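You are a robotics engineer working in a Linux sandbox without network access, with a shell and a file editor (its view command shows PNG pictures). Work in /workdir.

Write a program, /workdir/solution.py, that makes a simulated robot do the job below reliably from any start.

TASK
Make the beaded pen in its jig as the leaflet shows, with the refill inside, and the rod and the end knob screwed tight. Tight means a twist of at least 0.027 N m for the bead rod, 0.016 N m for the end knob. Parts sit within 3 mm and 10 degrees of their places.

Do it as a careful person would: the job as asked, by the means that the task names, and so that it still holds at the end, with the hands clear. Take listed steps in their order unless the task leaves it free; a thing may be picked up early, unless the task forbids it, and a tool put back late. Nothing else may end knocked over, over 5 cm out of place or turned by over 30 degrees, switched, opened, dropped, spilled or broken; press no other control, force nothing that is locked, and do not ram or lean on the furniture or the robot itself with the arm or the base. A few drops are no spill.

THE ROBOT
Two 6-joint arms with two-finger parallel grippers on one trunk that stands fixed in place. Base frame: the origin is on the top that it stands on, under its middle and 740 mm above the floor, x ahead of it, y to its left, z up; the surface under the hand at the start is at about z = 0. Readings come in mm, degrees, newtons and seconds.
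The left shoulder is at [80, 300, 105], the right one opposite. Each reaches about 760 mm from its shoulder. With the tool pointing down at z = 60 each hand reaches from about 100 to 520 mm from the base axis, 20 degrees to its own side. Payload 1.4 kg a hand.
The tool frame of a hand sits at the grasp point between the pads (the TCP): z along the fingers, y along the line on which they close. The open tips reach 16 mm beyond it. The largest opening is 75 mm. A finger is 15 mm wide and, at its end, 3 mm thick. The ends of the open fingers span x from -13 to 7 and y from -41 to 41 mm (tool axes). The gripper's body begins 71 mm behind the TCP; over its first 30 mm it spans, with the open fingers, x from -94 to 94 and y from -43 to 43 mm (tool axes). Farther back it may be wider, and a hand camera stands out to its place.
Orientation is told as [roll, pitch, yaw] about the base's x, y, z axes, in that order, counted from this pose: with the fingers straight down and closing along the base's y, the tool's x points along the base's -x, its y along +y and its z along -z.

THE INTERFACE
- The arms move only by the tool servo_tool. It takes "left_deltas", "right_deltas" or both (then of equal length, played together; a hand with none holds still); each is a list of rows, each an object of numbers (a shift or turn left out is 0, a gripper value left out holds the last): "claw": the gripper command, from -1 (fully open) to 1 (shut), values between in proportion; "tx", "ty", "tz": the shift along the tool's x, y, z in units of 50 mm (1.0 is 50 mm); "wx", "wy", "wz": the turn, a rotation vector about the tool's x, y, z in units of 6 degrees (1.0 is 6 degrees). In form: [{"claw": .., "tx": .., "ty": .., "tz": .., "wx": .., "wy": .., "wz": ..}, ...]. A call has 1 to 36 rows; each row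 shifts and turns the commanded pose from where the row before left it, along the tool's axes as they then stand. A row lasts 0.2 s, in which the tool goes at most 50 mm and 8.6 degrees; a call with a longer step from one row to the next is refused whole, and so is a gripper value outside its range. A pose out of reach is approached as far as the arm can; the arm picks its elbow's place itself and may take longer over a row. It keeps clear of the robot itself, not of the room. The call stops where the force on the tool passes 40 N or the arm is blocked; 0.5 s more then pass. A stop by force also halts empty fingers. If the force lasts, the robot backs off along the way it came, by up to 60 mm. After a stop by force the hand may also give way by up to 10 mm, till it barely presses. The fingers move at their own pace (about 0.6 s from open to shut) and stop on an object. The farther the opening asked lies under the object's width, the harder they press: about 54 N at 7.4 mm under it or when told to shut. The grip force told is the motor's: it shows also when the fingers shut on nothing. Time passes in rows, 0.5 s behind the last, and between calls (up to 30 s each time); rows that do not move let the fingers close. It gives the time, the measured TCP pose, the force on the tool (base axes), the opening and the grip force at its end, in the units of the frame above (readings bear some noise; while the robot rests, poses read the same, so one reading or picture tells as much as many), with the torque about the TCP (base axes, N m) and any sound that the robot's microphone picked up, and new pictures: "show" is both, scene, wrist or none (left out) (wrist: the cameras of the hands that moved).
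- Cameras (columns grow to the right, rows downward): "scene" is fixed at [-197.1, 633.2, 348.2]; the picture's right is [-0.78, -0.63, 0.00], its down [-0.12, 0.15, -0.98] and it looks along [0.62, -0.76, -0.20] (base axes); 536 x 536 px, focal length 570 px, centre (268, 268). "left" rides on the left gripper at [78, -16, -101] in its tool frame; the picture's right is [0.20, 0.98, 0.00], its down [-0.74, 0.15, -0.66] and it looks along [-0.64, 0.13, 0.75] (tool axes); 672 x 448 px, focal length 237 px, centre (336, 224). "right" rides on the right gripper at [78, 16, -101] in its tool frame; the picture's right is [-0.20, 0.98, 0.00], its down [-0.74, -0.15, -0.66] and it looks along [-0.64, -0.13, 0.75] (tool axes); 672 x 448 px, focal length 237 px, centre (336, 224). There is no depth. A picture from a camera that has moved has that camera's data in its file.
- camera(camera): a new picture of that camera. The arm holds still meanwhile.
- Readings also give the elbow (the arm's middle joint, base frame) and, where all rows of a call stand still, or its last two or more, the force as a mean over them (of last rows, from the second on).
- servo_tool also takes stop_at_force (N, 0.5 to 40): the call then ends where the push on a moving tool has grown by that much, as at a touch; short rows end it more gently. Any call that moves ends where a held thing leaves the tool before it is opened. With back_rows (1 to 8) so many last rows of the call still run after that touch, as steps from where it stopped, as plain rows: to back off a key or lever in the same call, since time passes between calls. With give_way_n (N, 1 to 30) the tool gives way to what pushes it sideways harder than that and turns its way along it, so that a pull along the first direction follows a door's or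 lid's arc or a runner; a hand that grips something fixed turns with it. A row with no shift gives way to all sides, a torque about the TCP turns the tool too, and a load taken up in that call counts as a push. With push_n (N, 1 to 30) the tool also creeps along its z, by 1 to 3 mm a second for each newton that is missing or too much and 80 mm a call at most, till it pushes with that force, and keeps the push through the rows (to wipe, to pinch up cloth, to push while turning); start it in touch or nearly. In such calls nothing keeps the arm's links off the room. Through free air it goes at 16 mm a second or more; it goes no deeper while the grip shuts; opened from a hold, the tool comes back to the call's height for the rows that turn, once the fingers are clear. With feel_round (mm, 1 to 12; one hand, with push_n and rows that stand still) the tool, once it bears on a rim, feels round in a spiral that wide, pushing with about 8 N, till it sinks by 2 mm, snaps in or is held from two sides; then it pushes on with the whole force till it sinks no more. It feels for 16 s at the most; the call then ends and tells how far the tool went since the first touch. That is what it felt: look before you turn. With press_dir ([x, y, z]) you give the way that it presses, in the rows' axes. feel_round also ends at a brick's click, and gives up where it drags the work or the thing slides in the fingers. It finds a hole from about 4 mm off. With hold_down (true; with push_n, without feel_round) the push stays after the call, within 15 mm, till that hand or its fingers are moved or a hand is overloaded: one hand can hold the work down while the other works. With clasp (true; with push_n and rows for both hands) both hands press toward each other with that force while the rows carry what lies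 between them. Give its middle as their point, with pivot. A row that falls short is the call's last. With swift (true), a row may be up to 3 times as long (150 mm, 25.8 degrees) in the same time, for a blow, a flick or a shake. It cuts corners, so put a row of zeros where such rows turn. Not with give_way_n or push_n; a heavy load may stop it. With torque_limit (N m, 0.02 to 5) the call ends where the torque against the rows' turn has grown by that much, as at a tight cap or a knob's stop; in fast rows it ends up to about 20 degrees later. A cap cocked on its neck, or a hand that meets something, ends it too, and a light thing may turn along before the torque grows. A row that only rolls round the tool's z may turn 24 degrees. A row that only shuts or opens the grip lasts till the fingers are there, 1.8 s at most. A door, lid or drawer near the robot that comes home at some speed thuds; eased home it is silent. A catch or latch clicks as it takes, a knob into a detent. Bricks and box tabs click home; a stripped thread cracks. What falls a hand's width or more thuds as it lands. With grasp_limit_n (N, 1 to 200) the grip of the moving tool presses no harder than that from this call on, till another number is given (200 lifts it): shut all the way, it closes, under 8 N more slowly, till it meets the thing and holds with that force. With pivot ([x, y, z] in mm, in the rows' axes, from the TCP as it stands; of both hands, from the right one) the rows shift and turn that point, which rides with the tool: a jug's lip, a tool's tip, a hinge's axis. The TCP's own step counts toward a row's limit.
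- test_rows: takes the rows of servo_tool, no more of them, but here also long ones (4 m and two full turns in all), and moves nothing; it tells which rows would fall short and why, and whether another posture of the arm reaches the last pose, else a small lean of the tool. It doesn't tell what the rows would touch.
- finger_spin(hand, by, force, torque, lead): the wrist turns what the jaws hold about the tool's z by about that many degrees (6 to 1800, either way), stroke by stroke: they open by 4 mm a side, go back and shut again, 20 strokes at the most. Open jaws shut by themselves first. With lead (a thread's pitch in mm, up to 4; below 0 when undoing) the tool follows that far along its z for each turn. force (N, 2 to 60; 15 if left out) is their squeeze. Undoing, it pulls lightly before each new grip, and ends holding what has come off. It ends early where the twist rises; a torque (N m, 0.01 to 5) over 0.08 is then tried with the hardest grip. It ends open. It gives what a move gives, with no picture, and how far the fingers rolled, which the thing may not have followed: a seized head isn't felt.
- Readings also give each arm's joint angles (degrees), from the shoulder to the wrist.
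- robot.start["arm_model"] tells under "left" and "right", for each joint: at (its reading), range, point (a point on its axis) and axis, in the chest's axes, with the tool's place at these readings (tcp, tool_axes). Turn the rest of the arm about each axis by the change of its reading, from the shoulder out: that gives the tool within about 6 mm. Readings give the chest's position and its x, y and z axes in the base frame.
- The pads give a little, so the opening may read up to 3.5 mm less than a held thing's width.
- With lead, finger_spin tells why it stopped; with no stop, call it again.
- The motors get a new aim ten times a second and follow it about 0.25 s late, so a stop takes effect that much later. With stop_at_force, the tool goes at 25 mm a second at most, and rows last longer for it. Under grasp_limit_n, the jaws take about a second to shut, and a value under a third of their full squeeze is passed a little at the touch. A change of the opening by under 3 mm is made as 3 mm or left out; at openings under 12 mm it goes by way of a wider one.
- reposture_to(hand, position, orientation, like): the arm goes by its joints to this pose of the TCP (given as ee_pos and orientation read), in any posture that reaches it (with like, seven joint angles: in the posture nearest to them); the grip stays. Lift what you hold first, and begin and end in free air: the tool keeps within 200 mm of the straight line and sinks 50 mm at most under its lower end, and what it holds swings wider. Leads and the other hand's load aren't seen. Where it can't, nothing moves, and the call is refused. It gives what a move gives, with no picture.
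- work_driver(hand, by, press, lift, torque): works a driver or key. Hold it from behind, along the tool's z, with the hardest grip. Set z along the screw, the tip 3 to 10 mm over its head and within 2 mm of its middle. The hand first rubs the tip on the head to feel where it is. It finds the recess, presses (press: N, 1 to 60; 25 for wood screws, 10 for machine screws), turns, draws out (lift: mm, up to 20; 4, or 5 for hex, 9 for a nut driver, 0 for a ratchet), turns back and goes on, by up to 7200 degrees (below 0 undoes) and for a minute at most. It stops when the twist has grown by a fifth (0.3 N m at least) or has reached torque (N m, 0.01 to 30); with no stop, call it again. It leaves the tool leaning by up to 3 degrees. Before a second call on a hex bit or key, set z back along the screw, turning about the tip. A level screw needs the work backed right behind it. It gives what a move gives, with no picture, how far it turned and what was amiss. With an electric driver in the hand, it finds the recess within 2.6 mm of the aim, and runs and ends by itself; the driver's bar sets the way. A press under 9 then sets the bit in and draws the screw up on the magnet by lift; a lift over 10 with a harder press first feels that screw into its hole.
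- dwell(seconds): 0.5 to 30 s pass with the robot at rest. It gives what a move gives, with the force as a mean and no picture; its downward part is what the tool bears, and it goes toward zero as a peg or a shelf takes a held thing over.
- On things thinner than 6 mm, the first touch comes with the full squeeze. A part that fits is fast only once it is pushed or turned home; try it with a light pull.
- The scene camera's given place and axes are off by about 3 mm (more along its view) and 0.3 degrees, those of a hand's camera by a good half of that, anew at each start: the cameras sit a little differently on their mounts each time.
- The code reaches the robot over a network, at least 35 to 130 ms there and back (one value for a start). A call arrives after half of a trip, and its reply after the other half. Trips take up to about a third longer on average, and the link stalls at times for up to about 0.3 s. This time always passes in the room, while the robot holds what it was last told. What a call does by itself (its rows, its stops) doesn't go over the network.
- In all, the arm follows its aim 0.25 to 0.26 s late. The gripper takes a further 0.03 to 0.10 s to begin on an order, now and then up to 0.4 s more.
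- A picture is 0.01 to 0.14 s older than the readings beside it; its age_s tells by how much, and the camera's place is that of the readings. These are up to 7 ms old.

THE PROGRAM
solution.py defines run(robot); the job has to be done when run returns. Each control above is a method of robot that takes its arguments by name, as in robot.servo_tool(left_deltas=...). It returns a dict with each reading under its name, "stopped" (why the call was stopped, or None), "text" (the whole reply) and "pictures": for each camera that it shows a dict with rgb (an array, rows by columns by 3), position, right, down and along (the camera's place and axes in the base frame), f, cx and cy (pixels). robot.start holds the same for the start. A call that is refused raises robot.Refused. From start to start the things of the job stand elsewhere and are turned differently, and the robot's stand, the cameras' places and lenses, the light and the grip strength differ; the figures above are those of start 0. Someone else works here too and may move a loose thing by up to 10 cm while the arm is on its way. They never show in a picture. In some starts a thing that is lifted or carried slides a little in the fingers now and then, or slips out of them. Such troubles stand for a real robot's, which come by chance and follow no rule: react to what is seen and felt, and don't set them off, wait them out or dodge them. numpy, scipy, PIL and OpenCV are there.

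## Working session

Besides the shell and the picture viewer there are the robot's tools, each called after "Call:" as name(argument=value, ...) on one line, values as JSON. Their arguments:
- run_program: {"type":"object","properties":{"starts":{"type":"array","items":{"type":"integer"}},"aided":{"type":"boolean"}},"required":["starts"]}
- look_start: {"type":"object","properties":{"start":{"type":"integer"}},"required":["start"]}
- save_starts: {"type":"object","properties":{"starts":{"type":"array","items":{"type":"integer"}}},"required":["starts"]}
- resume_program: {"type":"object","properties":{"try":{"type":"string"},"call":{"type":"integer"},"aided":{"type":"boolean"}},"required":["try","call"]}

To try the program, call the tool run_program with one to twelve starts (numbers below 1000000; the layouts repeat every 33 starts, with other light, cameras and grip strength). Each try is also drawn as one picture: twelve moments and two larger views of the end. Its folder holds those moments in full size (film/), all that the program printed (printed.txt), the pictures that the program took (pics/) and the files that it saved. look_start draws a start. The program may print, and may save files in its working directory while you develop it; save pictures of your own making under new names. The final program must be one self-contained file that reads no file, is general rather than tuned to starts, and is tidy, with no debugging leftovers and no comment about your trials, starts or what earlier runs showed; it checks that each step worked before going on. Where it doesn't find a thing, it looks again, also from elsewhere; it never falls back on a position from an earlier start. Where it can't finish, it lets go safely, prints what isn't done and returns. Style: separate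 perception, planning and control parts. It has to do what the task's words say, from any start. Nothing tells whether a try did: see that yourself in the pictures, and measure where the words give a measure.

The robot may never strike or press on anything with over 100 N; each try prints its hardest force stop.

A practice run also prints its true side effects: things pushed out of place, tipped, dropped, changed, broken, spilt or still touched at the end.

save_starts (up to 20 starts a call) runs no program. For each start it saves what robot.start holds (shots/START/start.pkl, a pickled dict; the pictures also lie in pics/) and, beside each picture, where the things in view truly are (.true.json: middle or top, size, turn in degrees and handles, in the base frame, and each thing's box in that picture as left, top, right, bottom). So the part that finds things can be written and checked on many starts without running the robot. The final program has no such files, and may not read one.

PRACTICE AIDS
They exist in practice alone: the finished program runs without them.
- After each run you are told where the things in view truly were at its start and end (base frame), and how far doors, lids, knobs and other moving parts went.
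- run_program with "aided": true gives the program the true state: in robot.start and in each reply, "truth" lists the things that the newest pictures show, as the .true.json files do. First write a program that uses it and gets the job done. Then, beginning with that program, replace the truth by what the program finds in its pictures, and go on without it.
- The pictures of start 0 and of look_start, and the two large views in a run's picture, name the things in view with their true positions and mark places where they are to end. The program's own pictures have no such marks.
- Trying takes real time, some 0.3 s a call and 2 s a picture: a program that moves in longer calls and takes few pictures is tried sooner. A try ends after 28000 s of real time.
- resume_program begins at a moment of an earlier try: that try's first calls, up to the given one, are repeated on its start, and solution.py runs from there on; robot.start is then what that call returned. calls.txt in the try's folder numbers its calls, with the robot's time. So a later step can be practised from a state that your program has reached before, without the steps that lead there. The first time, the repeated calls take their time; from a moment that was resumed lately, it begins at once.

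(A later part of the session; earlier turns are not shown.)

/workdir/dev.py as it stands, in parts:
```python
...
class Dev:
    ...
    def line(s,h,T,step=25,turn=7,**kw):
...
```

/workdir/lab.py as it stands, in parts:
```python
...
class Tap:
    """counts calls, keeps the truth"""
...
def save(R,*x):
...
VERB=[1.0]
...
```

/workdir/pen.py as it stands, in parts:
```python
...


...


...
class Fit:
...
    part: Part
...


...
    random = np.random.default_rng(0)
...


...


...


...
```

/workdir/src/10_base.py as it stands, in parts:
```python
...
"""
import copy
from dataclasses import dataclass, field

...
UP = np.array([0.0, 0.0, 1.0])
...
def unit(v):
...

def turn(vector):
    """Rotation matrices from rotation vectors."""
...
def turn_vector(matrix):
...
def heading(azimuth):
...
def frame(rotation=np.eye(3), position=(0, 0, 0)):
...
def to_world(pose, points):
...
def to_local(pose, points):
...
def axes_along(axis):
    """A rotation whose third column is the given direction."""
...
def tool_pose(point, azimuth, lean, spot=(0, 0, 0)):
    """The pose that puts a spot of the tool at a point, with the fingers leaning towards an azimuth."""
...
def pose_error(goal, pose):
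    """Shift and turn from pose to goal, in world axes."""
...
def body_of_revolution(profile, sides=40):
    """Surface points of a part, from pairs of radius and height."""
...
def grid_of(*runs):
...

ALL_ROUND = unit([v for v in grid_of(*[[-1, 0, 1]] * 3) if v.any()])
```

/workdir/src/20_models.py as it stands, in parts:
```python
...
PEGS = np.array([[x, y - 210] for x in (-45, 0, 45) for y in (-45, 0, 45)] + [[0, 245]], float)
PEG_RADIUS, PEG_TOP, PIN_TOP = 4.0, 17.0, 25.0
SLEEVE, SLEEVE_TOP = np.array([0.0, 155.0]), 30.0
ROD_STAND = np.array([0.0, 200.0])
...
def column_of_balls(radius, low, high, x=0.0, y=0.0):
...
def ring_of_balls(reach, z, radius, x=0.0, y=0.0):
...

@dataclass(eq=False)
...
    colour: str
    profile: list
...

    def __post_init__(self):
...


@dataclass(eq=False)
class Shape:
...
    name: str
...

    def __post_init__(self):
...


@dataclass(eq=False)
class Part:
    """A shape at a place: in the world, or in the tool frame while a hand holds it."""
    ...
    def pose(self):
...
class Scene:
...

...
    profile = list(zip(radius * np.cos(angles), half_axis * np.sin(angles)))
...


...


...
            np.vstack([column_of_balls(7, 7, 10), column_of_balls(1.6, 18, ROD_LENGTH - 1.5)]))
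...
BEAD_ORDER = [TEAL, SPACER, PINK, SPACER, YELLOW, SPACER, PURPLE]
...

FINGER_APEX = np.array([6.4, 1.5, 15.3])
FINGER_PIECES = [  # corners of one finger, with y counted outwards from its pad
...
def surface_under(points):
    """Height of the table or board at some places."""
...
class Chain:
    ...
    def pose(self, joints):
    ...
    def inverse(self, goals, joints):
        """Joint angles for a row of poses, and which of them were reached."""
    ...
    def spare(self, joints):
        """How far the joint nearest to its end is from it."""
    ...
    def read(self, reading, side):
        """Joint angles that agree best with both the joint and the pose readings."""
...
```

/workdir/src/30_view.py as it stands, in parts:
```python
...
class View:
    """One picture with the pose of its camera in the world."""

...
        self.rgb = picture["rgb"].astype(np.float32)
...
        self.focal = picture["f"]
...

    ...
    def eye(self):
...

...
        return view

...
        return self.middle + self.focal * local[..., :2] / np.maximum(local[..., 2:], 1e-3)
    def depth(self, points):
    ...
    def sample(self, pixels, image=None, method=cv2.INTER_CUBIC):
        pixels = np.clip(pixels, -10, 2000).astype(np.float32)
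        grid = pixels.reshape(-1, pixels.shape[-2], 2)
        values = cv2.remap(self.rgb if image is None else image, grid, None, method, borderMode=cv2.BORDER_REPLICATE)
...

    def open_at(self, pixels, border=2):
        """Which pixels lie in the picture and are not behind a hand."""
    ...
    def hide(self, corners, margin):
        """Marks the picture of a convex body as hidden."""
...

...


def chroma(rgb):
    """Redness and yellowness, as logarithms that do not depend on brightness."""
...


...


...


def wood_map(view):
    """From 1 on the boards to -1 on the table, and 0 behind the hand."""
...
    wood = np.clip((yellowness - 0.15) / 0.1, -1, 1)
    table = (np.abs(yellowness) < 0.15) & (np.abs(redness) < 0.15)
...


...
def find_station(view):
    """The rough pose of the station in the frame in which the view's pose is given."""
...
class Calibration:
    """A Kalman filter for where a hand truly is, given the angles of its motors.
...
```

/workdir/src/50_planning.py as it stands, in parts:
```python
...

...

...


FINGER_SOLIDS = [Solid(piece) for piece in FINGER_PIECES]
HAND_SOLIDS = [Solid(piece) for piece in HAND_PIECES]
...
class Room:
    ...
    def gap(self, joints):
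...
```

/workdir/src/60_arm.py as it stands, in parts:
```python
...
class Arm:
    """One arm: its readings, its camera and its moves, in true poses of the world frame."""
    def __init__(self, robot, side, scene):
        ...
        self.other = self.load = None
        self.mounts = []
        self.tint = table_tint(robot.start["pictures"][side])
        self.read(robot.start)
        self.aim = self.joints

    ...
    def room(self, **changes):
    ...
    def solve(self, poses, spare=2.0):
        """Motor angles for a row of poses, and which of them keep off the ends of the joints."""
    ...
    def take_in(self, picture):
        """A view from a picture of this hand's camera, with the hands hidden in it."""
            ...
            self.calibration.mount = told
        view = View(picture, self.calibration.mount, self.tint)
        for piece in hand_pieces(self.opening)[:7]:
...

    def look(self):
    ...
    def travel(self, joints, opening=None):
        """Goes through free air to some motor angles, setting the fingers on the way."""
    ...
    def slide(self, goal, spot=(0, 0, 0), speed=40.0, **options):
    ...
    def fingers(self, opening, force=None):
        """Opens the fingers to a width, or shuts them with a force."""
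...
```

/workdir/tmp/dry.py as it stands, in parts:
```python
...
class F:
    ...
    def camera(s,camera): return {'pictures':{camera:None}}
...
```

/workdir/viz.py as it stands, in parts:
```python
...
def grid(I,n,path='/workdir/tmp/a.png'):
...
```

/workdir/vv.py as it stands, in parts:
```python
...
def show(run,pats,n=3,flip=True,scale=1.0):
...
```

```bash
cd /workdir && python3 - <<'E'
p='/workdir/src/20_models.py'; s=open(p).read()
a=s.index('@dataclass(eq=False)\nclass Shape'); b=s.index('@dataclass(eq=False)\nclass Part')
s=s[:a]+'''@dataclass(eq=False)
class Piece:
    """A convex piece about the z axis, from pairs of radius and height. Of a shaft only the sides show."""
    colour: str
    profile: list
    sides: int = 32
    shaft: bool = False

    def __post_init__(self):
        self.points = body_of_revolution(self.profile, self.sides)


@dataclass(eq=False)
class Shape:
    """A round part: the pieces that make its outline, and balls that cover it."""
    name: str
    pieces: list
    balls: np.ndarray = None

    def __post_init__(self):
        self.colour = self.pieces[0].colour
        self.points = np.vstack([piece.points for piece in self.pieces])
        self.radius, self.height = self.points[:, 0].max(), np.ptp(self.points[:, 2])


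'''+s[b:]
a=s.index('def bead_shape'); b=s.index('FINGER_APEX =')
s=s[:a]+'''def bead_shape(name, colour, radius, height):
    half_axis = height / 2 / np.sqrt(1 - (MOUTH / radius) ** 2)
    angles = np.linspace(-1, 1, 13) * np.arccos(MOUTH / radius)
    profile = list(zip(radius * np.cos(angles), half_axis * np.sin(angles)))
    return Shape(name + " bead", [Piece(colour, profile)], np.array([[0, 0, 0, radius]]))


def shaft(low, high):
    return Piece(None, [(ROD_RADIUS, low), (ROD_RADIUS, high)], shaft=True)


MOUTH, ROD_RADIUS, ROD_LENGTH, CAP_HEIGHT, REFILL_LENGTH = 3.1, 1.5, 100.0, 16.5, 62.0
TEAL, PURPLE = bead_shape("teal", "teal", 8.0, 14.0), bead_shape("purple", "purple", 8.0, 14.0)
YELLOW, PINK = bead_shape("yellow", "gold", 8.0, 14.0), bead_shape("pink", "pink", 10.4, 20.0)
OTHER = bead_shape("other", "orange", 8.0, 14.0)
SPACER = Shape("spacer bead", [Piece("gold", [(6.0, -2.5), (6.0, 2.5)])], ring_of_balls(3.6, 0, 2.5))
KNOB = Shape("end knob", [Piece("gold", [(6.0, -6.5), (6.0, 2.5), (5.2, 4.9), (3.3, 6.5)])],
             np.vstack([ring_of_balls(3, -3.5, 3), [0, 0, 0.5, 6]]))
CAP = Piece("gold", [(7.0, 0.0), (7.0, 15.0), (6.0, CAP_HEIGHT)])
ROD = Shape("bead rod", [CAP, shaft(22, ROD_LENGTH - 2)],
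            np.vstack([column_of_balls(7, 7, 10), column_of_balls(1.6, 18, ROD_LENGTH - 1.5)]))
PLUG = Piece("blue", [(1.5, 49.5), (1.5, REFILL_LENGTH)])
REFILL = Shape("refill", [PLUG, shaft(5, 49)], column_of_balls(1.6, 1.6, REFILL_LENGTH - 1.5))
BARREL = Shape("barrel", [Piece("gold", [(3.5, 49.0), (3.5, 52.5), (3.0, 53.0)]),
                          Piece("grey", [(5.8, 22.0), (5.8, 47.0)], sides=6, shaft=True)])
BARREL_PIVOT = np.array([0.0, 0.0, 26.0])
BEAD_ORDER = [TEAL, SPACER, PINK, SPACER, YELLOW, SPACER, PURPLE]
LEAFLET = np.array([[x, y, z] for y in (-210, 210) for x, z in ((0, 0), (0, 6), (135, 265), (193, 0))], float)

'''+s[b:]
open(p,'w').write(s)

p='/workdir/src/30_view.py'; s=open(p).read()
s=s.replace('''    def __init__(self, picture, pose):
        self.rgb = picture["rgb"].astype(np.float32)''','''    def __init__(self, picture, pose, tint=(0, 0)):
        self.rgb = picture["rgb"].astype(np.float32)
        self.tint = tint''')
s=s.replace('''    def project(self, points, pose=None):
        local = to_local(self.pose if pose is None else pose, points)''','''    def seen_from(self, pose):
        """The same view with its camera's pose told in another frame."""
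        view = copy.copy(self)
        view.pose, view.hidden = np.linalg.inv(pose) @ self.pose, self.hidden.copy()
        return view

    def project(self, points):
        local = to_local(self.pose, points)''')
s=s.replace('''def chroma(rgb):
    """Redness and yellowness, as logarithms that do not depend on brightness."""
    logs = np.log(np.maximum(rgb, 0) + 8)
    return logs[..., 0] - logs[..., 1], logs[..., 1] - logs[..., 2]
''','''COLOURS = {  # redness and yellowness, counted from those of the table
    "table": [(0, 0)], "wood": [(-0.06, 0.36)], "grey": [(-0.24, 0.03)], "orange": [(0.42, 0.72)],
    "gold": [(-0.06, 1.07), (0.0, 0.8), (0.25, 1.05)], "teal": [(-1.0, 0.03)], "purple": [(0.12, -0.6)],
    "pink": [(0.3, -0.23)], "blue": [(-0.6, -0.6)]}
COLOUR_NAMES = np.array([name for name, shades in COLOURS.items() for _ in shades])
COLOUR_SHADES = np.array([shade for shades in COLOURS.values() for shade in shades], np.float32)


def chroma(rgb):
    """Redness and yellowness, as logarithms that do not depend on brightness."""
    return -np.diff(np.log(np.maximum(rgb, 0) + 8), axis=-1)


def table_tint(picture):
    """The chroma of the table, which fills most of the first picture above the fingers."""
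    shades = chroma(cv2.GaussianBlur(picture["rgb"].astype(np.float32), (0, 0), 1.0))[:170].reshape(-1, 2)
    return np.median(shades[(shades[:, 0] > 0.15) & (shades[:, 1] < 0.2)], 0)


def likeness(view, rgb, colour):
    """From 0 to 1, how much nearer some colours of a view are to one named colour than to all others."""
    distances = np.linalg.norm((chroma(rgb) - view.tint)[..., None, :] - COLOUR_SHADES, axis=-1)
    lead = distances[..., COLOUR_NAMES != colour].min(-1) - distances[..., COLOUR_NAMES == colour].min(-1)
    return np.clip(0.5 + lead / 0.2, 0, 1)
''')
s=s.replace('''    redness, yellowness = chroma(cv2.GaussianBlur(view.rgb, (0, 0), 1.0))
    redness, yellowness = (c - np.median(c[:len(c) // 3]) for c in (redness, yellowness))
''','''    redness, yellowness = np.moveaxis(chroma(cv2.GaussianBlur(view.rgb, (0, 0), 1.0)) - view.tint, -1, 0)
''')
s=s.replace('''        grid = pixels.reshape(-1, pixels.shape[-2], 2)''','''        grid = pixels.reshape(-1, pixels.shape[-2], 2)''')
open(p,'w').write(s)
p='/workdir/src/10_base.py'; s=open(p).read()
s=s.replace('from dataclasses','import copy\nfrom dataclasses')
open(p,'w').write(s)
p='/workdir/src/60_arm.py'; s=open(p).read()
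s=s.replace("View(picture, self.calibration.mount)","View(picture, self.calibration.mount, self.tint)").replace("        self.mounts = []\n","        self.mounts = []\n        self.tint = table_tint(robot.start[\"pictures\"][side])\n")
open(p,'w').write(s)
E
cat > src/40_parts.py <<'E'
# ======================================================================================
# Perception: the parts
# ======================================================================================

EDGE_STEP = 0.5  # pixels between the samples across an outline


def outline(view, part, piece):
    """Points along the outline of a piece in a view, with their pixels and outward directions."""
    points = to_world(part.pose, piece.points)
    pixels = view.project(points)
    hull = cv2.convexHull(pixels.astype(np.float32), returnPoints=False)[:, 0]
    hull = np.r_[hull, hull[0]]
    run = np.r_[0, np.cumsum(np.linalg.norm(np.diff(pixels[hull], axis=0), axis=1))]
    marks = np.linspace(0, run[-1], int(np.clip(run[-1] / 1.2, 24, 160)), endpoint=False)
    points = np.column_stack([np.interp(marks, run, column) for column in points[hull].T])
    pixels = view.project(points)
    along = np.roll(pixels, -1, 0) - np.roll(pixels, 1, 0)
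    normals = unit(along[:, ::-1] * [1, -1] + 1e-9)
    normals *= np.sign(((pixels - pixels.mean(0)) * normals).sum())
    keep = view.depth(points) > 20
    if piece.shaft:
        keep &= np.abs((unit(view.project(points + part.axis) - pixels) * normals).sum(1)) < 0.15
    return points[keep], pixels[keep], normals[keep]


def edge_evidence(view, part, piece, reach):
    """For points of an outline: how they move with the part, and how like its edge each offset looks."""
    points, pixels, normals = outline(view, part, piece)
    offsets = np.arange(-reach - 3, reach + 4) * EDGE_STEP
    places = pixels[:, None] + offsets[:, None] * normals[:, None]
    visible = view.open_at(places)
    keep = visible[:, reach + 3]
    if not keep.any():
        return np.zeros((0, 5)), np.zeros((0, 2 * reach + 1))
    points, pixels, normals, places, visible = (a[keep] for a in (points, pixels, normals, places, visible))
    beside = (normals[:, ::-1] * [1, -1])[:, None] * (1.5 if piece.shaft else 0.7)
    colours = np.mean([view.sample(places + side * beside) for side in (-1, 0, 1)], 0)
    change = colours[:, 4:-2] - colours[:, 2:-4]
    size = np.linalg.norm(change - 0.55 * change.mean(-1, keepdims=True), axis=-1)
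    size *= 150 / (colours[:, 3:-3].mean(-1) + 40)
    strength = size ** 2 / (size ** 2 + 16) * (0.5 + 0.5 * size / (size + 25))
    if piece.colour:
        alike = likeness(view, colours, piece.colour)
        inside = np.maximum(alike[:, :-6], alike[:, 1:-5])
        strength *= 0.25 + 0.75 * np.clip(inside - alike[:, 6:], 0, 1)
    moves = [np.broadcast_to(v, points.shape) for v in np.eye(3)]
    moves += [np.radians(np.cross(v, points - part.place)) for v in part.pose[:3, :2].T]
    slopes = np.column_stack([((view.project(points + 0.1 * move) - pixels) * normals).sum(1) for move in moves])
    return slopes / 0.1 / EDGE_STEP, np.where(visible[:, 3:-3], strength, 0.15)


def nudged(part, change):
    return Part(part.shape, part.place + change[:3], turn(part.pose[:3, :2] @ change[3:]) @ part.axis)


@dataclass
class Fit:
    """A part as its outline shows it: how well the edges agree (0 to 1), and over how many points."""
    part: Part
    support: float = 0.0
    points: int = 0


def fit_outline(views, guess, shift, tilt, pieces=None):
    """The pose near a guess at which a part's outline best follows the edges; shift and tilt are the doubts."""
    spread = np.r_[np.broadcast_to(shift, 3), tilt, tilt] + 1e-3
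    random = np.random.default_rng(0)
    fit, total = Fit(guess), np.zeros(5)
    for width in (1.0, 0.35, 0.1):
        reach = int(min(6 + width * 10 * (spread[:3].max() + np.radians(tilt) * guess.shape.height), 70))
        evidence = [edge_evidence(view, fit.part, piece, reach)
                    for view in views for piece in pieces or guess.shape.pieces]
        slopes, strength = (np.vstack(column) for column in zip(*evidence))
        if len(slopes) < 8:
            return Fit(guess)
        rows, offsets = np.arange(len(slopes))[:, None], np.arange(-reach, reach + 1)
        change = np.zeros(5)
        for scale in (1.3, 0.4, 0.12):
            trials = change + np.vstack([np.zeros(5), random.normal(0, scale * width * spread, (700, 5))])
            columns = np.clip(np.round(slopes @ trials.T), -reach, reach).astype(int) + reach
            scores = strength[rows, columns].sum(0) - 0.6 * (((total + trials) / spread) ** 2).sum(1)
            change = trials[scores.argmax()]
        for _ in range(6):
            weights = strength ** 4 * np.exp(-0.5 * ((offsets - (slopes @ change)[:, None]) / 1.6) ** 2) + 1e-9
            found = weights @ offsets / weights.sum(1)
            trust = 0.5 * np.minimum(weights.max(1) ** 0.5, 0.5)
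            change = np.linalg.solve(slopes.T * trust @ slopes + np.diag(spread ** -2),
                                     slopes.T @ (trust * found) - total / spread ** 2)
        columns = np.clip(np.round(slopes @ change), -reach, reach).astype(int) + reach
        fit = Fit(nudged(fit.part, change), strength[rows[:, 0], columns].mean(), len(slopes))
        total += change
    return fit


def directions(count, lowest=0.0):
    """Directions spread evenly over the part of a sphere above some height."""
    z = 1 - (np.arange(count) / count) * (1 - lowest)
    angles = 2.39996 * np.arange(count)
    return np.column_stack([np.sqrt(1 - z * z) * np.cos(angles), np.sqrt(1 - z * z) * np.sin(angles), z])


BORE_AXES = directions(900)
BORE_RINGS = np.array([axes_along(axis) for axis in BORE_AXES]) @ ring_of_balls(1, 0, 0)[:, :3].T


def find_bore(views, bead):
    """The direction of a bead's bore, from the dark mouth at its ends, and how plainly that shows."""
    rings, half = np.swapaxes(BORE_RINGS, 1, 2), bead.shape.height / 2
    scores, weights = np.zeros(len(BORE_AXES)), np.full(len(BORE_AXES), 0.15)
    for view in views:
        facing = BORE_AXES @ unit(view.eye - bead.place)
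        ends = BORE_AXES[:, None] * np.sign(facing)[:, None, None]
        inner, outer = (view.project(bead.place + ends * height + rings * radius)
                        for height, radius in ((half, MOUTH - 1.2), (half - 0.7, MOUTH + 1.2)))
        dark, light = (np.log(view.sample(pixels).sum(-1).clip(0) + 30) for pixels in (inner, outer))
        weight = np.clip(2 * np.abs(facing) - 0.7, 0, 1) * view.open_at(outer).all(1)
        scores += weight * np.sort(np.clip(light - dark, -0.3, 0.3), 1)[:, :6].mean(1)
        weights += weight
    scores /= weights
    best = scores.argmax()
    nearness = BORE_AXES @ BORE_AXES[best]
    shares = np.maximum(scores - 0.7 * scores[best], 1e-9) * (np.abs(nearness) > 0.95) * np.sign(nearness)
    return unit(shares @ BORE_AXES), scores[best]


def find_leaflet(views):
    """The pose of the leaflet's stand: the middle of its front edge, with x pointing behind it."""
    across = np.linspace(-200, 200, 21)
    face = [[0.52 * z, y, z] for z in (6, 16, 40, 90) for y in across]
    table = [[x, y, 0] for x in (-5, -14, -30) for y in across]
    table += [[x, side * y, 0] for x in (0, 8, 16) for y in (222, 240, 260) for side in (-1, 1)]
    points, signs = np.array(face + table), np.r_[-np.ones(len(face)), np.ones(len(table))]
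    maps = [(likeness(view, cv2.blur(view.rgb, (3, 3)), "table") - 0.5).astype(np.float32) * (view.hidden == 0)
            for view in views]
    best = np.array([190.0, 0.0, 0.0])
    for runs in ((np.arange(-150, 181, 15), np.arange(-360, 361, 40), np.arange(-28, 29, 4)),
                 (np.arange(-15, 16, 3), np.arange(-60, 61, 10), np.arange(-4, 4.1, 1)),
                 (np.arange(-3, 4, 1), np.arange(-12, 13, 4), np.arange(-1, 1.1, 0.5))):
        trials = best + grid_of(*runs)
        poses = frame(turn(trials[:, 2:] * UP), trials * [1, 1, 0])
        places = points @ np.swapaxes(poses[:, :3, :3], 1, 2) + poses[:, None, :3, 3]
        scores = 0
        for view, table_map in zip(views, maps):
            pixels = view.project(places)
            values = view.sample(pixels, table_map, cv2.INTER_NEAREST) * view.open_at(pixels) * signs
            scores += np.minimum(values, 2 * values).sum(1)
        best = trials[scores.argmax()]
    return poses[scores.argmax()]


def find_things(views, low, high):
    """The colour and rough place of each loose thing that the views agree on, within some bounds."""
    spots = np.stack([*np.meshgrid(*(np.arange(a, b, 2.0) for a, b in zip(low, high)), indexing="ij")], -1)
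    spots = np.concatenate([spots, surface_under(spots)[..., None] + 4.0], -1)
    views = [view.seen_from(np.eye(4)) for view in views]
    things = []
    for places in (np.pad(PEGS, ((0, 0), (0, 1)), constant_values=PEG_TOP + 3.5)[:, None], spots):
        names = ("gold", "orange", "teal", "purple", "pink")
        votes, seen = np.zeros((len(names),) + places.shape[:2]), np.zeros(places.shape[:2])
        for view in views:
            pixels = view.project(places)
            weight = view.open_at(pixels) * np.minimum(250 / np.linalg.norm(places - view.eye, axis=-1), 1.3) ** 3
            shades = chroma(view.sample(pixels, cv2.GaussianBlur(view.rgb, (0, 0), 0.7))) - view.tint
            nearest = COLOUR_NAMES[((shades[..., None, :] - COLOUR_SHADES) ** 2).sum(-1).argmin(-1)]
            votes += weight * np.array([nearest == name for name in names])
            seen += weight
        for name, share in zip(names, votes / (seen + 0.1)):
            if places is not spots:
                things += [(name, place) for place in places[share > 0.55]]
                continue
            share = cv2.GaussianBlur(share, (0, 0), 1.5)
            while share.max() > 0.4:
                distances = np.linalg.norm(spots - spots.reshape(-1, 3)[share.argmax()], axis=-1)
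                things.append((name, np.average(spots[distances < 7], 0, share[distances < 7] ** 3)))
                share[distances < (17 if name == "pink" else 11)] = 0
        for view in views:
            for _, place in things:
                view.hide(place + ALL_ROUND * [8, 8, 6] + [0, 0, 1], 0)
    return things


E
python3 - <<'E'
p='/workdir/src/50_planning.py'; s=open(p).read()
l="ALL_ROUND = unit([v for v in grid_of(*[[-1, 0, 1]] * 3) if v.any()])\n"
s=s.replace(l+"\n\n","",1)
s=s.replace('''FINGER_SOLIDS =''','''class Leaflet(Solid):
    """The leaflet on its stand, with balls along the edges that a hand's faces could meet."""

    def __init__(self, pose):
        super().__init__(to_world(pose, LEAFLET))
        self.edges = np.array([np.r_[self.corners[a] + share * (self.corners[b] - self.corners[a]), 0]
                               for a, b in ((1, 2), (5, 6), (2, 6)) for share in np.linspace(0, 1, 20)])


FINGER_SOLIDS =''',1)
open(p,'w').write(s)
p='/workdir/src/10_base.py'; s=open(p).read()
s=s.rstrip()+"\n\n\n"+l+"\n\n"
open(p,'w').write(s)
E
python3 build.py; python3 -c "import pen"
cat > solution.py <<'E'
import sys; sys.path.insert(0,'/workdir')
from lab import *
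import json
def run(robot):
    VERB[0]=2
    R=Tap(robot); scene=Scene(); A={h:Arm(R,h,scene) for h in('left','right')}
    L,Rt=A['left'],A['right']; L.other=Rt; Rt.other=L
    for h,a in A.items():
        sg=1 if h=='left' else -1
        a.take_in(robot.start['pictures'][h])
        a.slide(tool_pose([375,300*sg,150],0,3),speed=100); a.slide(tool_pose([220,230*sg,195],-25*sg,10),speed=150)
    v=L.take_in(R.camera(camera='left')['pictures']['left']); st=find_station(v)
    for a in A.values(): a.calibration.placement=np.linalg.inv(st)
    scene.parts+=[Part(ROD,np.r_[ROD_STAND,8]),Part(REFILL,np.r_[SLEEVE,8])]
    for h,a in A.items():
        sg=1 if h=='left' else -1; out=[]
        for k,(p,az,ln) in enumerate((([220,230,195],-25,10),([310,330,170],-70,10),([250,120,180],-45,12),([165,110,160],-10,0),([320,70,175],-15,22),([330,310,170],5,18),([170,330,150],10,-3))):
            q,ok=a.chain.inverse(tool_pose(np.array(p)*[1,sg,1],az*sg,ln)[None],Calibration.USUAL_JOINTS)
            if not ok[0] or a.chain.spare(q)[0]<2 or a.room().gap(q)[0]<15: print('skip',p,q); continue
            if k: a.travel(q[0])
            T0=a.tool; v=keep(a.look(),'cal'); out.append('%d:%.1f'%(v.screws,np.linalg.norm(pose_error(v.tool,T0)[:3])))
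        print(h,*out)
    save(R,scene,A,things(robot.start['truth']),things(R.truth))
E
```

```text
(no output)
```

Call:
run_program(starts=[0,24,28,20,35,6], aided=true)

```text
start 0: the program ran to its end; ended at 31 s after 27 calls; force stops 0; side effects: none; picture: runs/016_start0/film.png
truly, at the start (base frame, mm): ink refill middle [339.0, 205.0, 39.0], turned -90.0 degrees; teal bead middle [204.0, -53.0, 7.0], turned -156.0 degrees; spacer bead middle [295.0, -115.0, 20.0], turned -90.0 degrees; pink bead middle [136.0, -107.0, 10.0], turned -52.0 degrees; spacer bead middle [364.0, -126.0, 11.0], turned -93.0 degrees; yellow bead middle [405.0, 123.0, 7.0], turned -144.0 degrees; purple bead middle [442.0, 156.0, 7.0], turned -169.0 degrees; bead rod middle [340.0, 250.0, 58.0], turned -90.0 degrees; end knob middle [437.0, 244.0, 7.0], turned -122.0 degrees; white bead middle [385.0, -205.0, 24.0], turned -90.0 degrees; orange bead middle [340.0, -160.0, 24.0], turned -90.0 degrees; leaflet middle [583.0, -58.0, 133.0], turned -96.0 degrees
truly, at the end (base frame, mm): ink refill middle [339.0, 205.0, 39.0], turned -90.0 degrees; teal bead middle [204.0, -53.0, 7.0], turned -156.0 degrees; spacer bead middle [295.0, -115.0, 20.0], turned -90.0 degrees; pink bead middle [136.0, -107.0, 10.0], turned -52.0 degrees; spacer bead middle [364.0, -126.0, 11.0], turned -93.0 degrees; yellow bead middle [405.0, 123.0, 7.0], turned -144.0 degrees; purple bead middle [442.0, 156.0, 7.0], turned -169.0 degrees; bead rod middle [340.0, 250.0, 58.0], turned -90.0 degrees; end knob middle [437.0, 244.0, 7.0], turned -122.0 degrees; white bead middle [385.0, -205.0, 24.0], turned -90.0 degrees; orange bead middle [340.0, -160.0, 24.0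], turned -90.0 degrees; leaflet middle [583.0, -58.0, 133.0], turned -96.0 degrees
skip [170, 330, 150] [[-13.61 -22.02 117.14  87.87  90.19  -3.6 ]]
left 8:6.9 3:3.8 7:1.2 8:1.3 9:1.5 3:0.8
skip [170, 330, 150] [[-13.59 -22.01 117.15  87.87  90.19  -3.59]]
right 8:21.6 3:4.1 7:4.2 6:1.4 6:1.2 2:0.2
state 27

start 24: the program ran to its end; ended at 31 s after 27 calls; force stops 0; side effects: none; picture: runs/016_start24/film.png
truly, at the start (base frame, mm): ink refill middle [289.0, 205.0, 39.0], turned -90.0 degrees; teal bead middle [330.0, -70.0, 7.0], turned -170.0 degrees; spacer bead middle [254.0, -110.0, 14.0], turned -80.0 degrees; pink bead middle [290.0, -283.0, 10.0], turned 73.0 degrees; spacer bead middle [245.0, -205.0, 20.0], turned -90.0 degrees; yellow bead middle [283.0, 142.0, 7.0], turned -1.0 degrees; spacer bead middle [333.0, -171.0, 14.0], turned 170.0 degrees; purple bead middle [362.0, 98.0, 7.0], turned 131.0 degrees; bead rod middle [290.0, 250.0, 58.0], turned -90.0 degrees; end knob middle [398.0, 222.0, 7.0], turned 21.0 degrees; white bead middle [335.0, -205.0, 24.0], turned -90.0 degrees; orange bead middle [290.0, -160.0, 24.0], turned -90.0 degrees; leaflet middle [561.0, 120.0, 133.0], turned -80.0 degrees; pen barrel middle [290.0, 50.0, 44.0], turned -90.0 degrees
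truly, at the end (base frame, mm): teal bead middle [330.0, -70.0, 7.0], turned -170.0 degrees; spacer bead middle [254.0, -110.0, 14.0], turned -80.0 degrees; pink bead middle [290.0, -283.0, 10.0], turned 73.0 degrees; spacer bead middle [245.0, -205.0, 20.0], turned -90.0 degrees; yellow bead middle [283.0, 142.0, 7.0], turned -1.0 degrees; spacer bead middle [333.0, -171.0, 14.0], turned 170.0 degrees; purple bead middle [362.0, 98.0, 7.0], turned 131.0 degrees; bead rod middle [290.0, 250.0, 58.0], turned -90.0 degrees; end knob middle [398.0, 222.0, 7.0], turned 21.0 degrees; white bead middle [335.0, -205.0, 24.0], turned -90.0 degrees; orange bead middle [290.0, -160.0, 24.0], turned -90.0 degrees; pen barrel middle [290.0, 50.0, 44.0], turned -90.0 degrees; leaflet middle [561.0, 120.0, 133.0], turned -80.0 degrees
skip [170, 330, 150] [[-13.59 -22.03 117.14  87.88  90.18  -3.58]]
left 9:7.7 4:4.2 8:2.5 0:0.2 4:2.9 1:1.5
skip [170, 330, 150] [[-13.59 -22.02 117.14  87.87  90.19  -3.59]]
right 8:10.6 3:3.9 7:1.0 7:0.9 5:0.8 2:0.9
state 27

start 28: the program ran to its end; ended at 32 s after 27 calls; force stops 0; side effects: none; picture: runs/016_start28/film.png
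truly, at the start (base frame, mm): teal bead middle [196.0, -34.0, 7.0], turned 118.0 degrees; spacer bead middle [301.0, -165.0, 11.0], turned -109.0 degrees; pink bead middle [179.0, -99.0, 10.0], turned -55.0 degrees; spacer bead middle [272.0, -244.0, 11.0], turned -66.0 degrees; yellow bead middle [388.0, 9.0, 7.0], turned -17.0 degrees; spacer bead middle [245.0, -210.0, 20.0], turned -90.0 degrees; purple bead middle [367.0, -101.0, 7.0], turned 167.0 degrees; bead rod middle [290.0, 200.0, 58.0], turned -90.0 degrees; end knob middle [232.0, 6.0, 7.0], turned 7.0 degrees; white bead middle [335.0, -255.0, 24.0], turned -90.0 degrees; orange bead middle [290.0, -210.0, 24.0], turned -90.0 degrees; leaflet middle [514.0, 86.0, 133.0], turned -90.0 degrees; pen barrel middle [290.0, 0.0, 44.0], turned -90.0 degrees
truly, at the end (base frame, mm): teal bead middle [196.0, -34.0, 7.0], turned 118.0 degrees; spacer bead middle [301.0, -165.0, 11.0], turned -109.0 degrees; pink bead middle [179.0, -99.0, 10.0], turned -55.0 degrees; spacer bead middle [272.0, -244.0, 11.0], turned -66.0 degrees; yellow bead middle [388.0, 9.0, 7.0], turned -17.0 degrees; spacer bead middle [245.0, -210.0, 20.0], turned -90.0 degrees; purple bead middle [367.0, -101.0, 7.0], turned 167.0 degrees; bead rod middle [290.0, 200.0, 58.0], turned -90.0 degrees; end knob middle [232.0, 6.0, 7.0], turned 7.0 degrees; white bead middle [335.0, -255.0, 24.0], turned -90.0 degrees; orange bead middle [290.0, -210.0, 24.0], turned -90.0 degrees; leaflet middle [514.0, 86.0, 133.0], turned -90.0 degrees; pen barrel middle [290.0, 0.0, 44.0], turned -90.0 degrees
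skip [170, 330, 150] [[-13.59 -22.03 117.16  87.86  90.19  -3.59]]
left 8:17.4 4:1.6 7:1.8 8:1.4 4:1.0 1:0.6
skip [170, 330, 150] [[-13.6  -22.01 117.14  87.86  90.19  -3.6 ]]
right 9:26.9 4:2.4 7:2.2 7:2.2 4:0.8 2:0.5
state 27

start 20: the program ran to its end; ended at 31 s after 27 calls; force stops 0; side effects: none; picture: runs/016_start20/film.png
truly, at the start (base frame, mm): ink refill middle [339.0, 205.0, 39.0], turned -90.0 degrees; teal bead middle [224.0, 37.0, 7.0], turned -13.0 degrees; spacer bead middle [344.0, -130.0, 11.0], turned -82.0 degrees; spacer bead middle [377.0, -174.0, 11.0], turned -70.0 degrees; spacer bead middle [345.0, -196.0, 11.0], turned -96.0 degrees; purple bead middle [413.0, 9.0, 7.0], turned -148.0 degrees; bead rod middle [340.0, 250.0, 58.0], turned -90.0 degrees; end knob middle [266.0, 335.0, 6.0], turned -115.0 degrees; white bead middle [385.0, -205.0, 24.0], turned -90.0 degrees; orange bead middle [340.0, -160.0, 24.0], turned -90.0 degrees; leaflet middle [570.0, -80.0, 133.0], turned -88.0 degrees
truly, at the end (base frame, mm): ink refill middle [339.0, 205.0, 39.0], turned -90.0 degrees; teal bead middle [224.0, 37.0, 7.0], turned -13.0 degrees; spacer bead middle [344.0, -130.0, 11.0], turned -82.0 degrees; spacer bead middle [377.0, -174.0, 11.0], turned -70.0 degrees; spacer bead middle [345.0, -196.0, 11.0], turned -96.0 degrees; purple bead middle [413.0, 9.0, 7.0], turned -148.0 degrees; bead rod middle [340.0, 250.0, 58.0], turned -90.0 degrees; end knob middle [266.0, 335.0, 6.0], turned -115.0 degrees; white bead middle [385.0, -205.0, 24.0], turned -90.0 degrees; orange bead middle [340.0, -160.0, 24.0], turned -90.0 degrees; pen barrel middle [340.0, 50.0, 44.0], turned -90.0 degrees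; leaflet middle [570.0, -80.0, 133.0], turned -88.0 degrees
skip [170, 330, 150] [[-13.58 -22.01 117.13  87.88  90.18  -3.58]]
left 7:12.5 5:8.8 7:4.6 8:1.3 10:1.3 3:0.9
skip [170, 330, 150] [[-13.58 -22.02 117.13  87.88  90.18  -3.58]]
right 9:57.9 4:5.2 8:1.6 8:0.7 6:0.4 2:0.7
state 27

start 35: the program ran to its end; ended at 32 s after 27 calls; force stops 0; side effects: none; picture: runs/016_start35/film.png
truly, at the start (base frame, mm): ink refill middle [339.0, 255.0, 39.0], turned -90.0 degrees; teal bead middle [348.0, 62.0, 15.0], turned -38.0 degrees; spacer bead middle [304.0, -80.0, 11.0], turned -110.0 degrees; pink bead middle [405.0, 74.0, 10.0], turned 79.0 degrees; spacer bead middle [328.0, -154.0, 11.0], turned -108.0 degrees; yellow bead middle [380.0, -14.0, 7.0], turned 135.0 degrees; spacer bead middle [373.0, -88.0, 11.0], turned -88.0 degrees; purple bead middle [220.0, -93.0, 7.0], turned 164.0 degrees; bead rod middle [340.0, 300.0, 58.0], turned -90.0 degrees; end knob middle [258.0, 160.0, 7.0], turned -131.0 degrees; white bead middle [385.0, -155.0, 24.0], turned -90.0 degrees; pen barrel middle [340.0, 100.0, 44.0], turned -90.0 degrees; orange bead middle [340.0, -110.0, 24.0], turned -90.0 degrees; leaflet middle [643.0, 29.0, 133.0], turned -92.0 degrees
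truly, at the end (base frame, mm): ink refill middle [339.0, 255.0, 39.0], turned -90.0 degrees; teal bead middle [348.0, 62.0, 15.0], turned -38.0 degrees; spacer bead middle [304.0, -80.0, 11.0], turned -110.0 degrees; pink bead middle [405.0, 74.0, 10.0], turned 79.0 degrees; spacer bead middle [328.0, -154.0, 11.0], turned -108.0 degrees; yellow bead middle [380.0, -14.0, 7.0], turned 135.0 degrees; spacer bead middle [373.0, -88.0, 11.0], turned -88.0 degrees; purple bead middle [220.0, -93.0, 7.0], turned 164.0 degrees; bead rod middle [340.0, 300.0, 58.0], turned -90.0 degrees; end knob middle [258.0, 160.0, 7.0], turned -131.0 degrees; white bead middle [385.0, -155.0, 24.0], turned -90.0 degrees; pen barrel middle [340.0, 100.0, 44.0], turned -90.0 degrees; orange bead middle [340.0, -110.0, 24.0], turned -90.0 degrees; leaflet middle [643.0, 29.0, 133.0], turned -92.0 degrees
skip [170, 330, 150] [[-13.58 -22.03 117.14  87.88  90.18  -3.58]]
left 8:10.0 6:3.8 7:3.1 7:1.2 9:1.0 4:1.1
skip [170, 330, 150] [[-13.6  -22.01 117.14  87.87  90.19  -3.59]]
right 7:32.8 0:0.0 5:4.9 6:1.6 7:1.2 2:0.8
state 27

start 6: the program ran to its end; ended at 32 s after 27 calls; force stops 0; side effects: none; picture: runs/016_start6/film.png
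truly, at the start (base frame, mm): ink refill middle [339.0, 205.0, 39.0], turned -90.0 degrees; teal bead middle [380.0, -5.0, 7.0], turned 129.0 degrees; spacer bead middle [312.0, -124.0, 11.0], turned -66.0 degrees; pink bead middle [247.0, 25.0, 10.0], turned -83.0 degrees; spacer bead middle [305.0, -202.0, 11.0], turned -89.0 degrees; yellow bead middle [291.0, -288.0, 7.0], turned -33.0 degrees; spacer bead middle [304.0, -156.0, 14.0], turned -75.0 degrees; purple bead middle [212.0, 117.0, 7.0], turned 84.0 degrees; bead rod middle [340.0, 250.0, 58.0], turned -90.0 degrees; end knob middle [410.0, 345.0, 7.0], turned 118.0 degrees; white bead middle [385.0, -205.0, 24.0], turned -90.0 degrees; orange bead middle [340.0, -160.0, 24.0], turned -90.0 degrees; pen barrel middle [340.0, 50.0, 44.0], turned -90.0 degrees; leaflet middle [593.0, 7.0, 133.0], turned -74.0 degrees
truly, at the end (base frame, mm): ink refill middle [339.0, 205.0, 39.0], turned -90.0 degrees; teal bead middle [380.0, -5.0, 7.0], turned 129.0 degrees; spacer bead middle [312.0, -124.0, 11.0], turned -66.0 degrees; pink bead middle [247.0, 25.0, 10.0], turned -83.0 degrees; spacer bead middle [305.0, -202.0, 11.0], turned -89.0 degrees; yellow bead middle [291.0, -288.0, 7.0], turned -33.0 degrees; spacer bead middle [304.0, -156.0, 14.0], turned -75.0 degrees; purple bead middle [212.0, 117.0, 7.0], turned 84.0 degrees; bead rod middle [340.0, 250.0, 58.0], turned -90.0 degrees; end knob middle [410.0, 345.0, 7.0], turned 118.0 degrees; white bead middle [385.0, -205.0, 24.0], turned -90.0 degrees; orange bead middle [340.0, -160.0, 24.0], turned -90.0 degrees; pen barrel middle [340.0, 50.0, 44.0], turned -90.0 degrees; leaflet middle [593.0, 7.0, 133.0], turned -74.0 degrees
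skip [170, 330, 150] [[-13.58 -22.02 117.12  87.88  90.19  -3.58]]
left 8:6.3 3:1.7 7:0.7 9:1.5 8:0.7 3:0.6
skip [170, 330, 150] [[-13.59 -22.   117.13  87.87  90.19  -3.59]]
right 7:10.1 0:0.0 7:6.2 6:3.2 6:2.4 2:1.4
state 27
```

```bash
cd /workdir && cat > tmp/t2.py <<'E'
import sys,glob; sys.path.insert(0,'/workdir')
from lab import *
from viz import grid
I=[]
for st in (0,24,28,20,35,6):
    r=f'016_start{st}'; V=views(r); R,scene,A,T0,T1=pickle.load(open(glob.glob(f'runs/{r}/state*')[0],'rb'))
    O=np.array([t for t in T0 if t['name']=='bead rod'][0]['centre'])*[1,1,0]-[0,200,0]
    V=[v for v in V if v.screws]
    t0=time.time(); P=find_leaflet(V); t1=time.time()
    lf=[t for t in T0 if t['name']=='leaflet'][0]; yaw=lf['yaw']+90; tp=np.array(lf['centre'])*[1,1,0]-O-96.5*heading(yaw)
    print(st,'leaflet',to_local(frame(turn([0,0,yaw]),tp),P[:3,3]),turn_vector(P[:3,:3])[2]-yaw,'%.1fs'%(t1-t0))
    for v in V:
        v.hide(to_world(P,LEAFLET),3)
        v.hide(body_of_revolution([(8,8),(8,25)],8)+[0,200,0],1); v.hide(body_of_revolution([(6,60),(6,82)],8),1)
    th=find_things(V,np.array([70,-480])-O[:2],np.array([600,480])-O[:2]); print('  things %.1fs'%(time.time()-t1))
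    for c,p in th:
        t=min(T0+T1,key=lambda t:np.linalg.norm(np.array(t['centre'])-O-p)); d=np.array(t['centre'])-O-p
        print('    ',c,p,t['name'],d[:2],'tilt',t['tilt']) if np.linalg.norm(d[:2])>3 else print('  ',c,t['name'][:4],end=';')
    print()
    if st in(0,24,20):
      for v in (V[3],V[-2]):
        im=v.rgb.astype(np.uint8).copy(); px=v.project(to_world(frame(turn([0,0,yaw]),tp),LEAFLET)).astype(int)
        for a,b in((0,4),(1,5),(1,2),(5,6),(2,6),(0,3),(4,7),(2,3),(6,7)): cv2.line(im,tuple(map(int,px[a])),tuple(map(int,px[b])),(0,255,0),1)
        I.append(im[::-1,::-1])
grid(I,3)
E
python3 tmp/t2.py
```

```text
0 leaflet [-0.86  7.87  0.  ] -1.7763568394002505e-15 2.5s
  things 0.8s
   orange oran;   gold yell;   gold spac;     gold [ -32.65 -216.54   12.  ] orange bead [32.65  6.54] tilt 0
     gold [ -41.52 -166.36   12.  ] spacer bead [-3.48  1.36] tilt 0
   gold end ;   teal teal;   purple purp;   pink pink;
24 leaflet [-0.42  8.97  0.  ] -0.5000000000000018 2.4s
  things 0.7s
   gold spac;   orange oran;   gold yell;   gold spac;   gold end ;   gold spac;     gold [ -43.78 -257.76   12.  ] spacer bead [-1.22  2.76] tilt 0
   teal teal;   purple purp;   pink pink;
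28 leaflet [-2.5 -6.   0. ] 0.0 2.7s
  things 0.7s
   orange oran;   gold yell;   gold spac;   gold spac;   gold end ;   gold spac;   teal teal;   purple purp;   pink pink;
20 leaflet [-1.37  5.42  0.  ] -0.5 2.4s
  things 0.8s
   orange oran;     gold [-30.23 -12.23  12.  ] teal bead [-85.77  -0.77] tilt 0
   gold spac;   gold spac;   gold end ;   gold spac;   teal teal;   purple purp;     pink [ 22.07 -71.94   4.  ] purple bead [50.93 30.94] tilt 0

35 leaflet [-3.33 -6.49  0.  ] 0.0 2.3s
  things 0.7s
   orange oran;   gold yell;   gold spac;   gold spac;   gold spac;   gold end ;     teal [ 11.59 -35.64  12.  ] teal bead [-3.59 -2.36] tilt 0
     teal [ 18.28 -43.66   4.  ] teal bead [-10.28   5.66] tilt 0
   purple purp;     pink [ 68.02 -25.99   4.  ] pink bead [-3.02 -0.01] tilt 0

6 leaflet [1.46 9.57 0.  ] -1.4999999999999982 2.0s
  things 0.6s
   orange oran;   gold yell;   gold spac;   gold spac;   gold spac;   gold end ;   teal teal;   purple purp;   pink pink;
```

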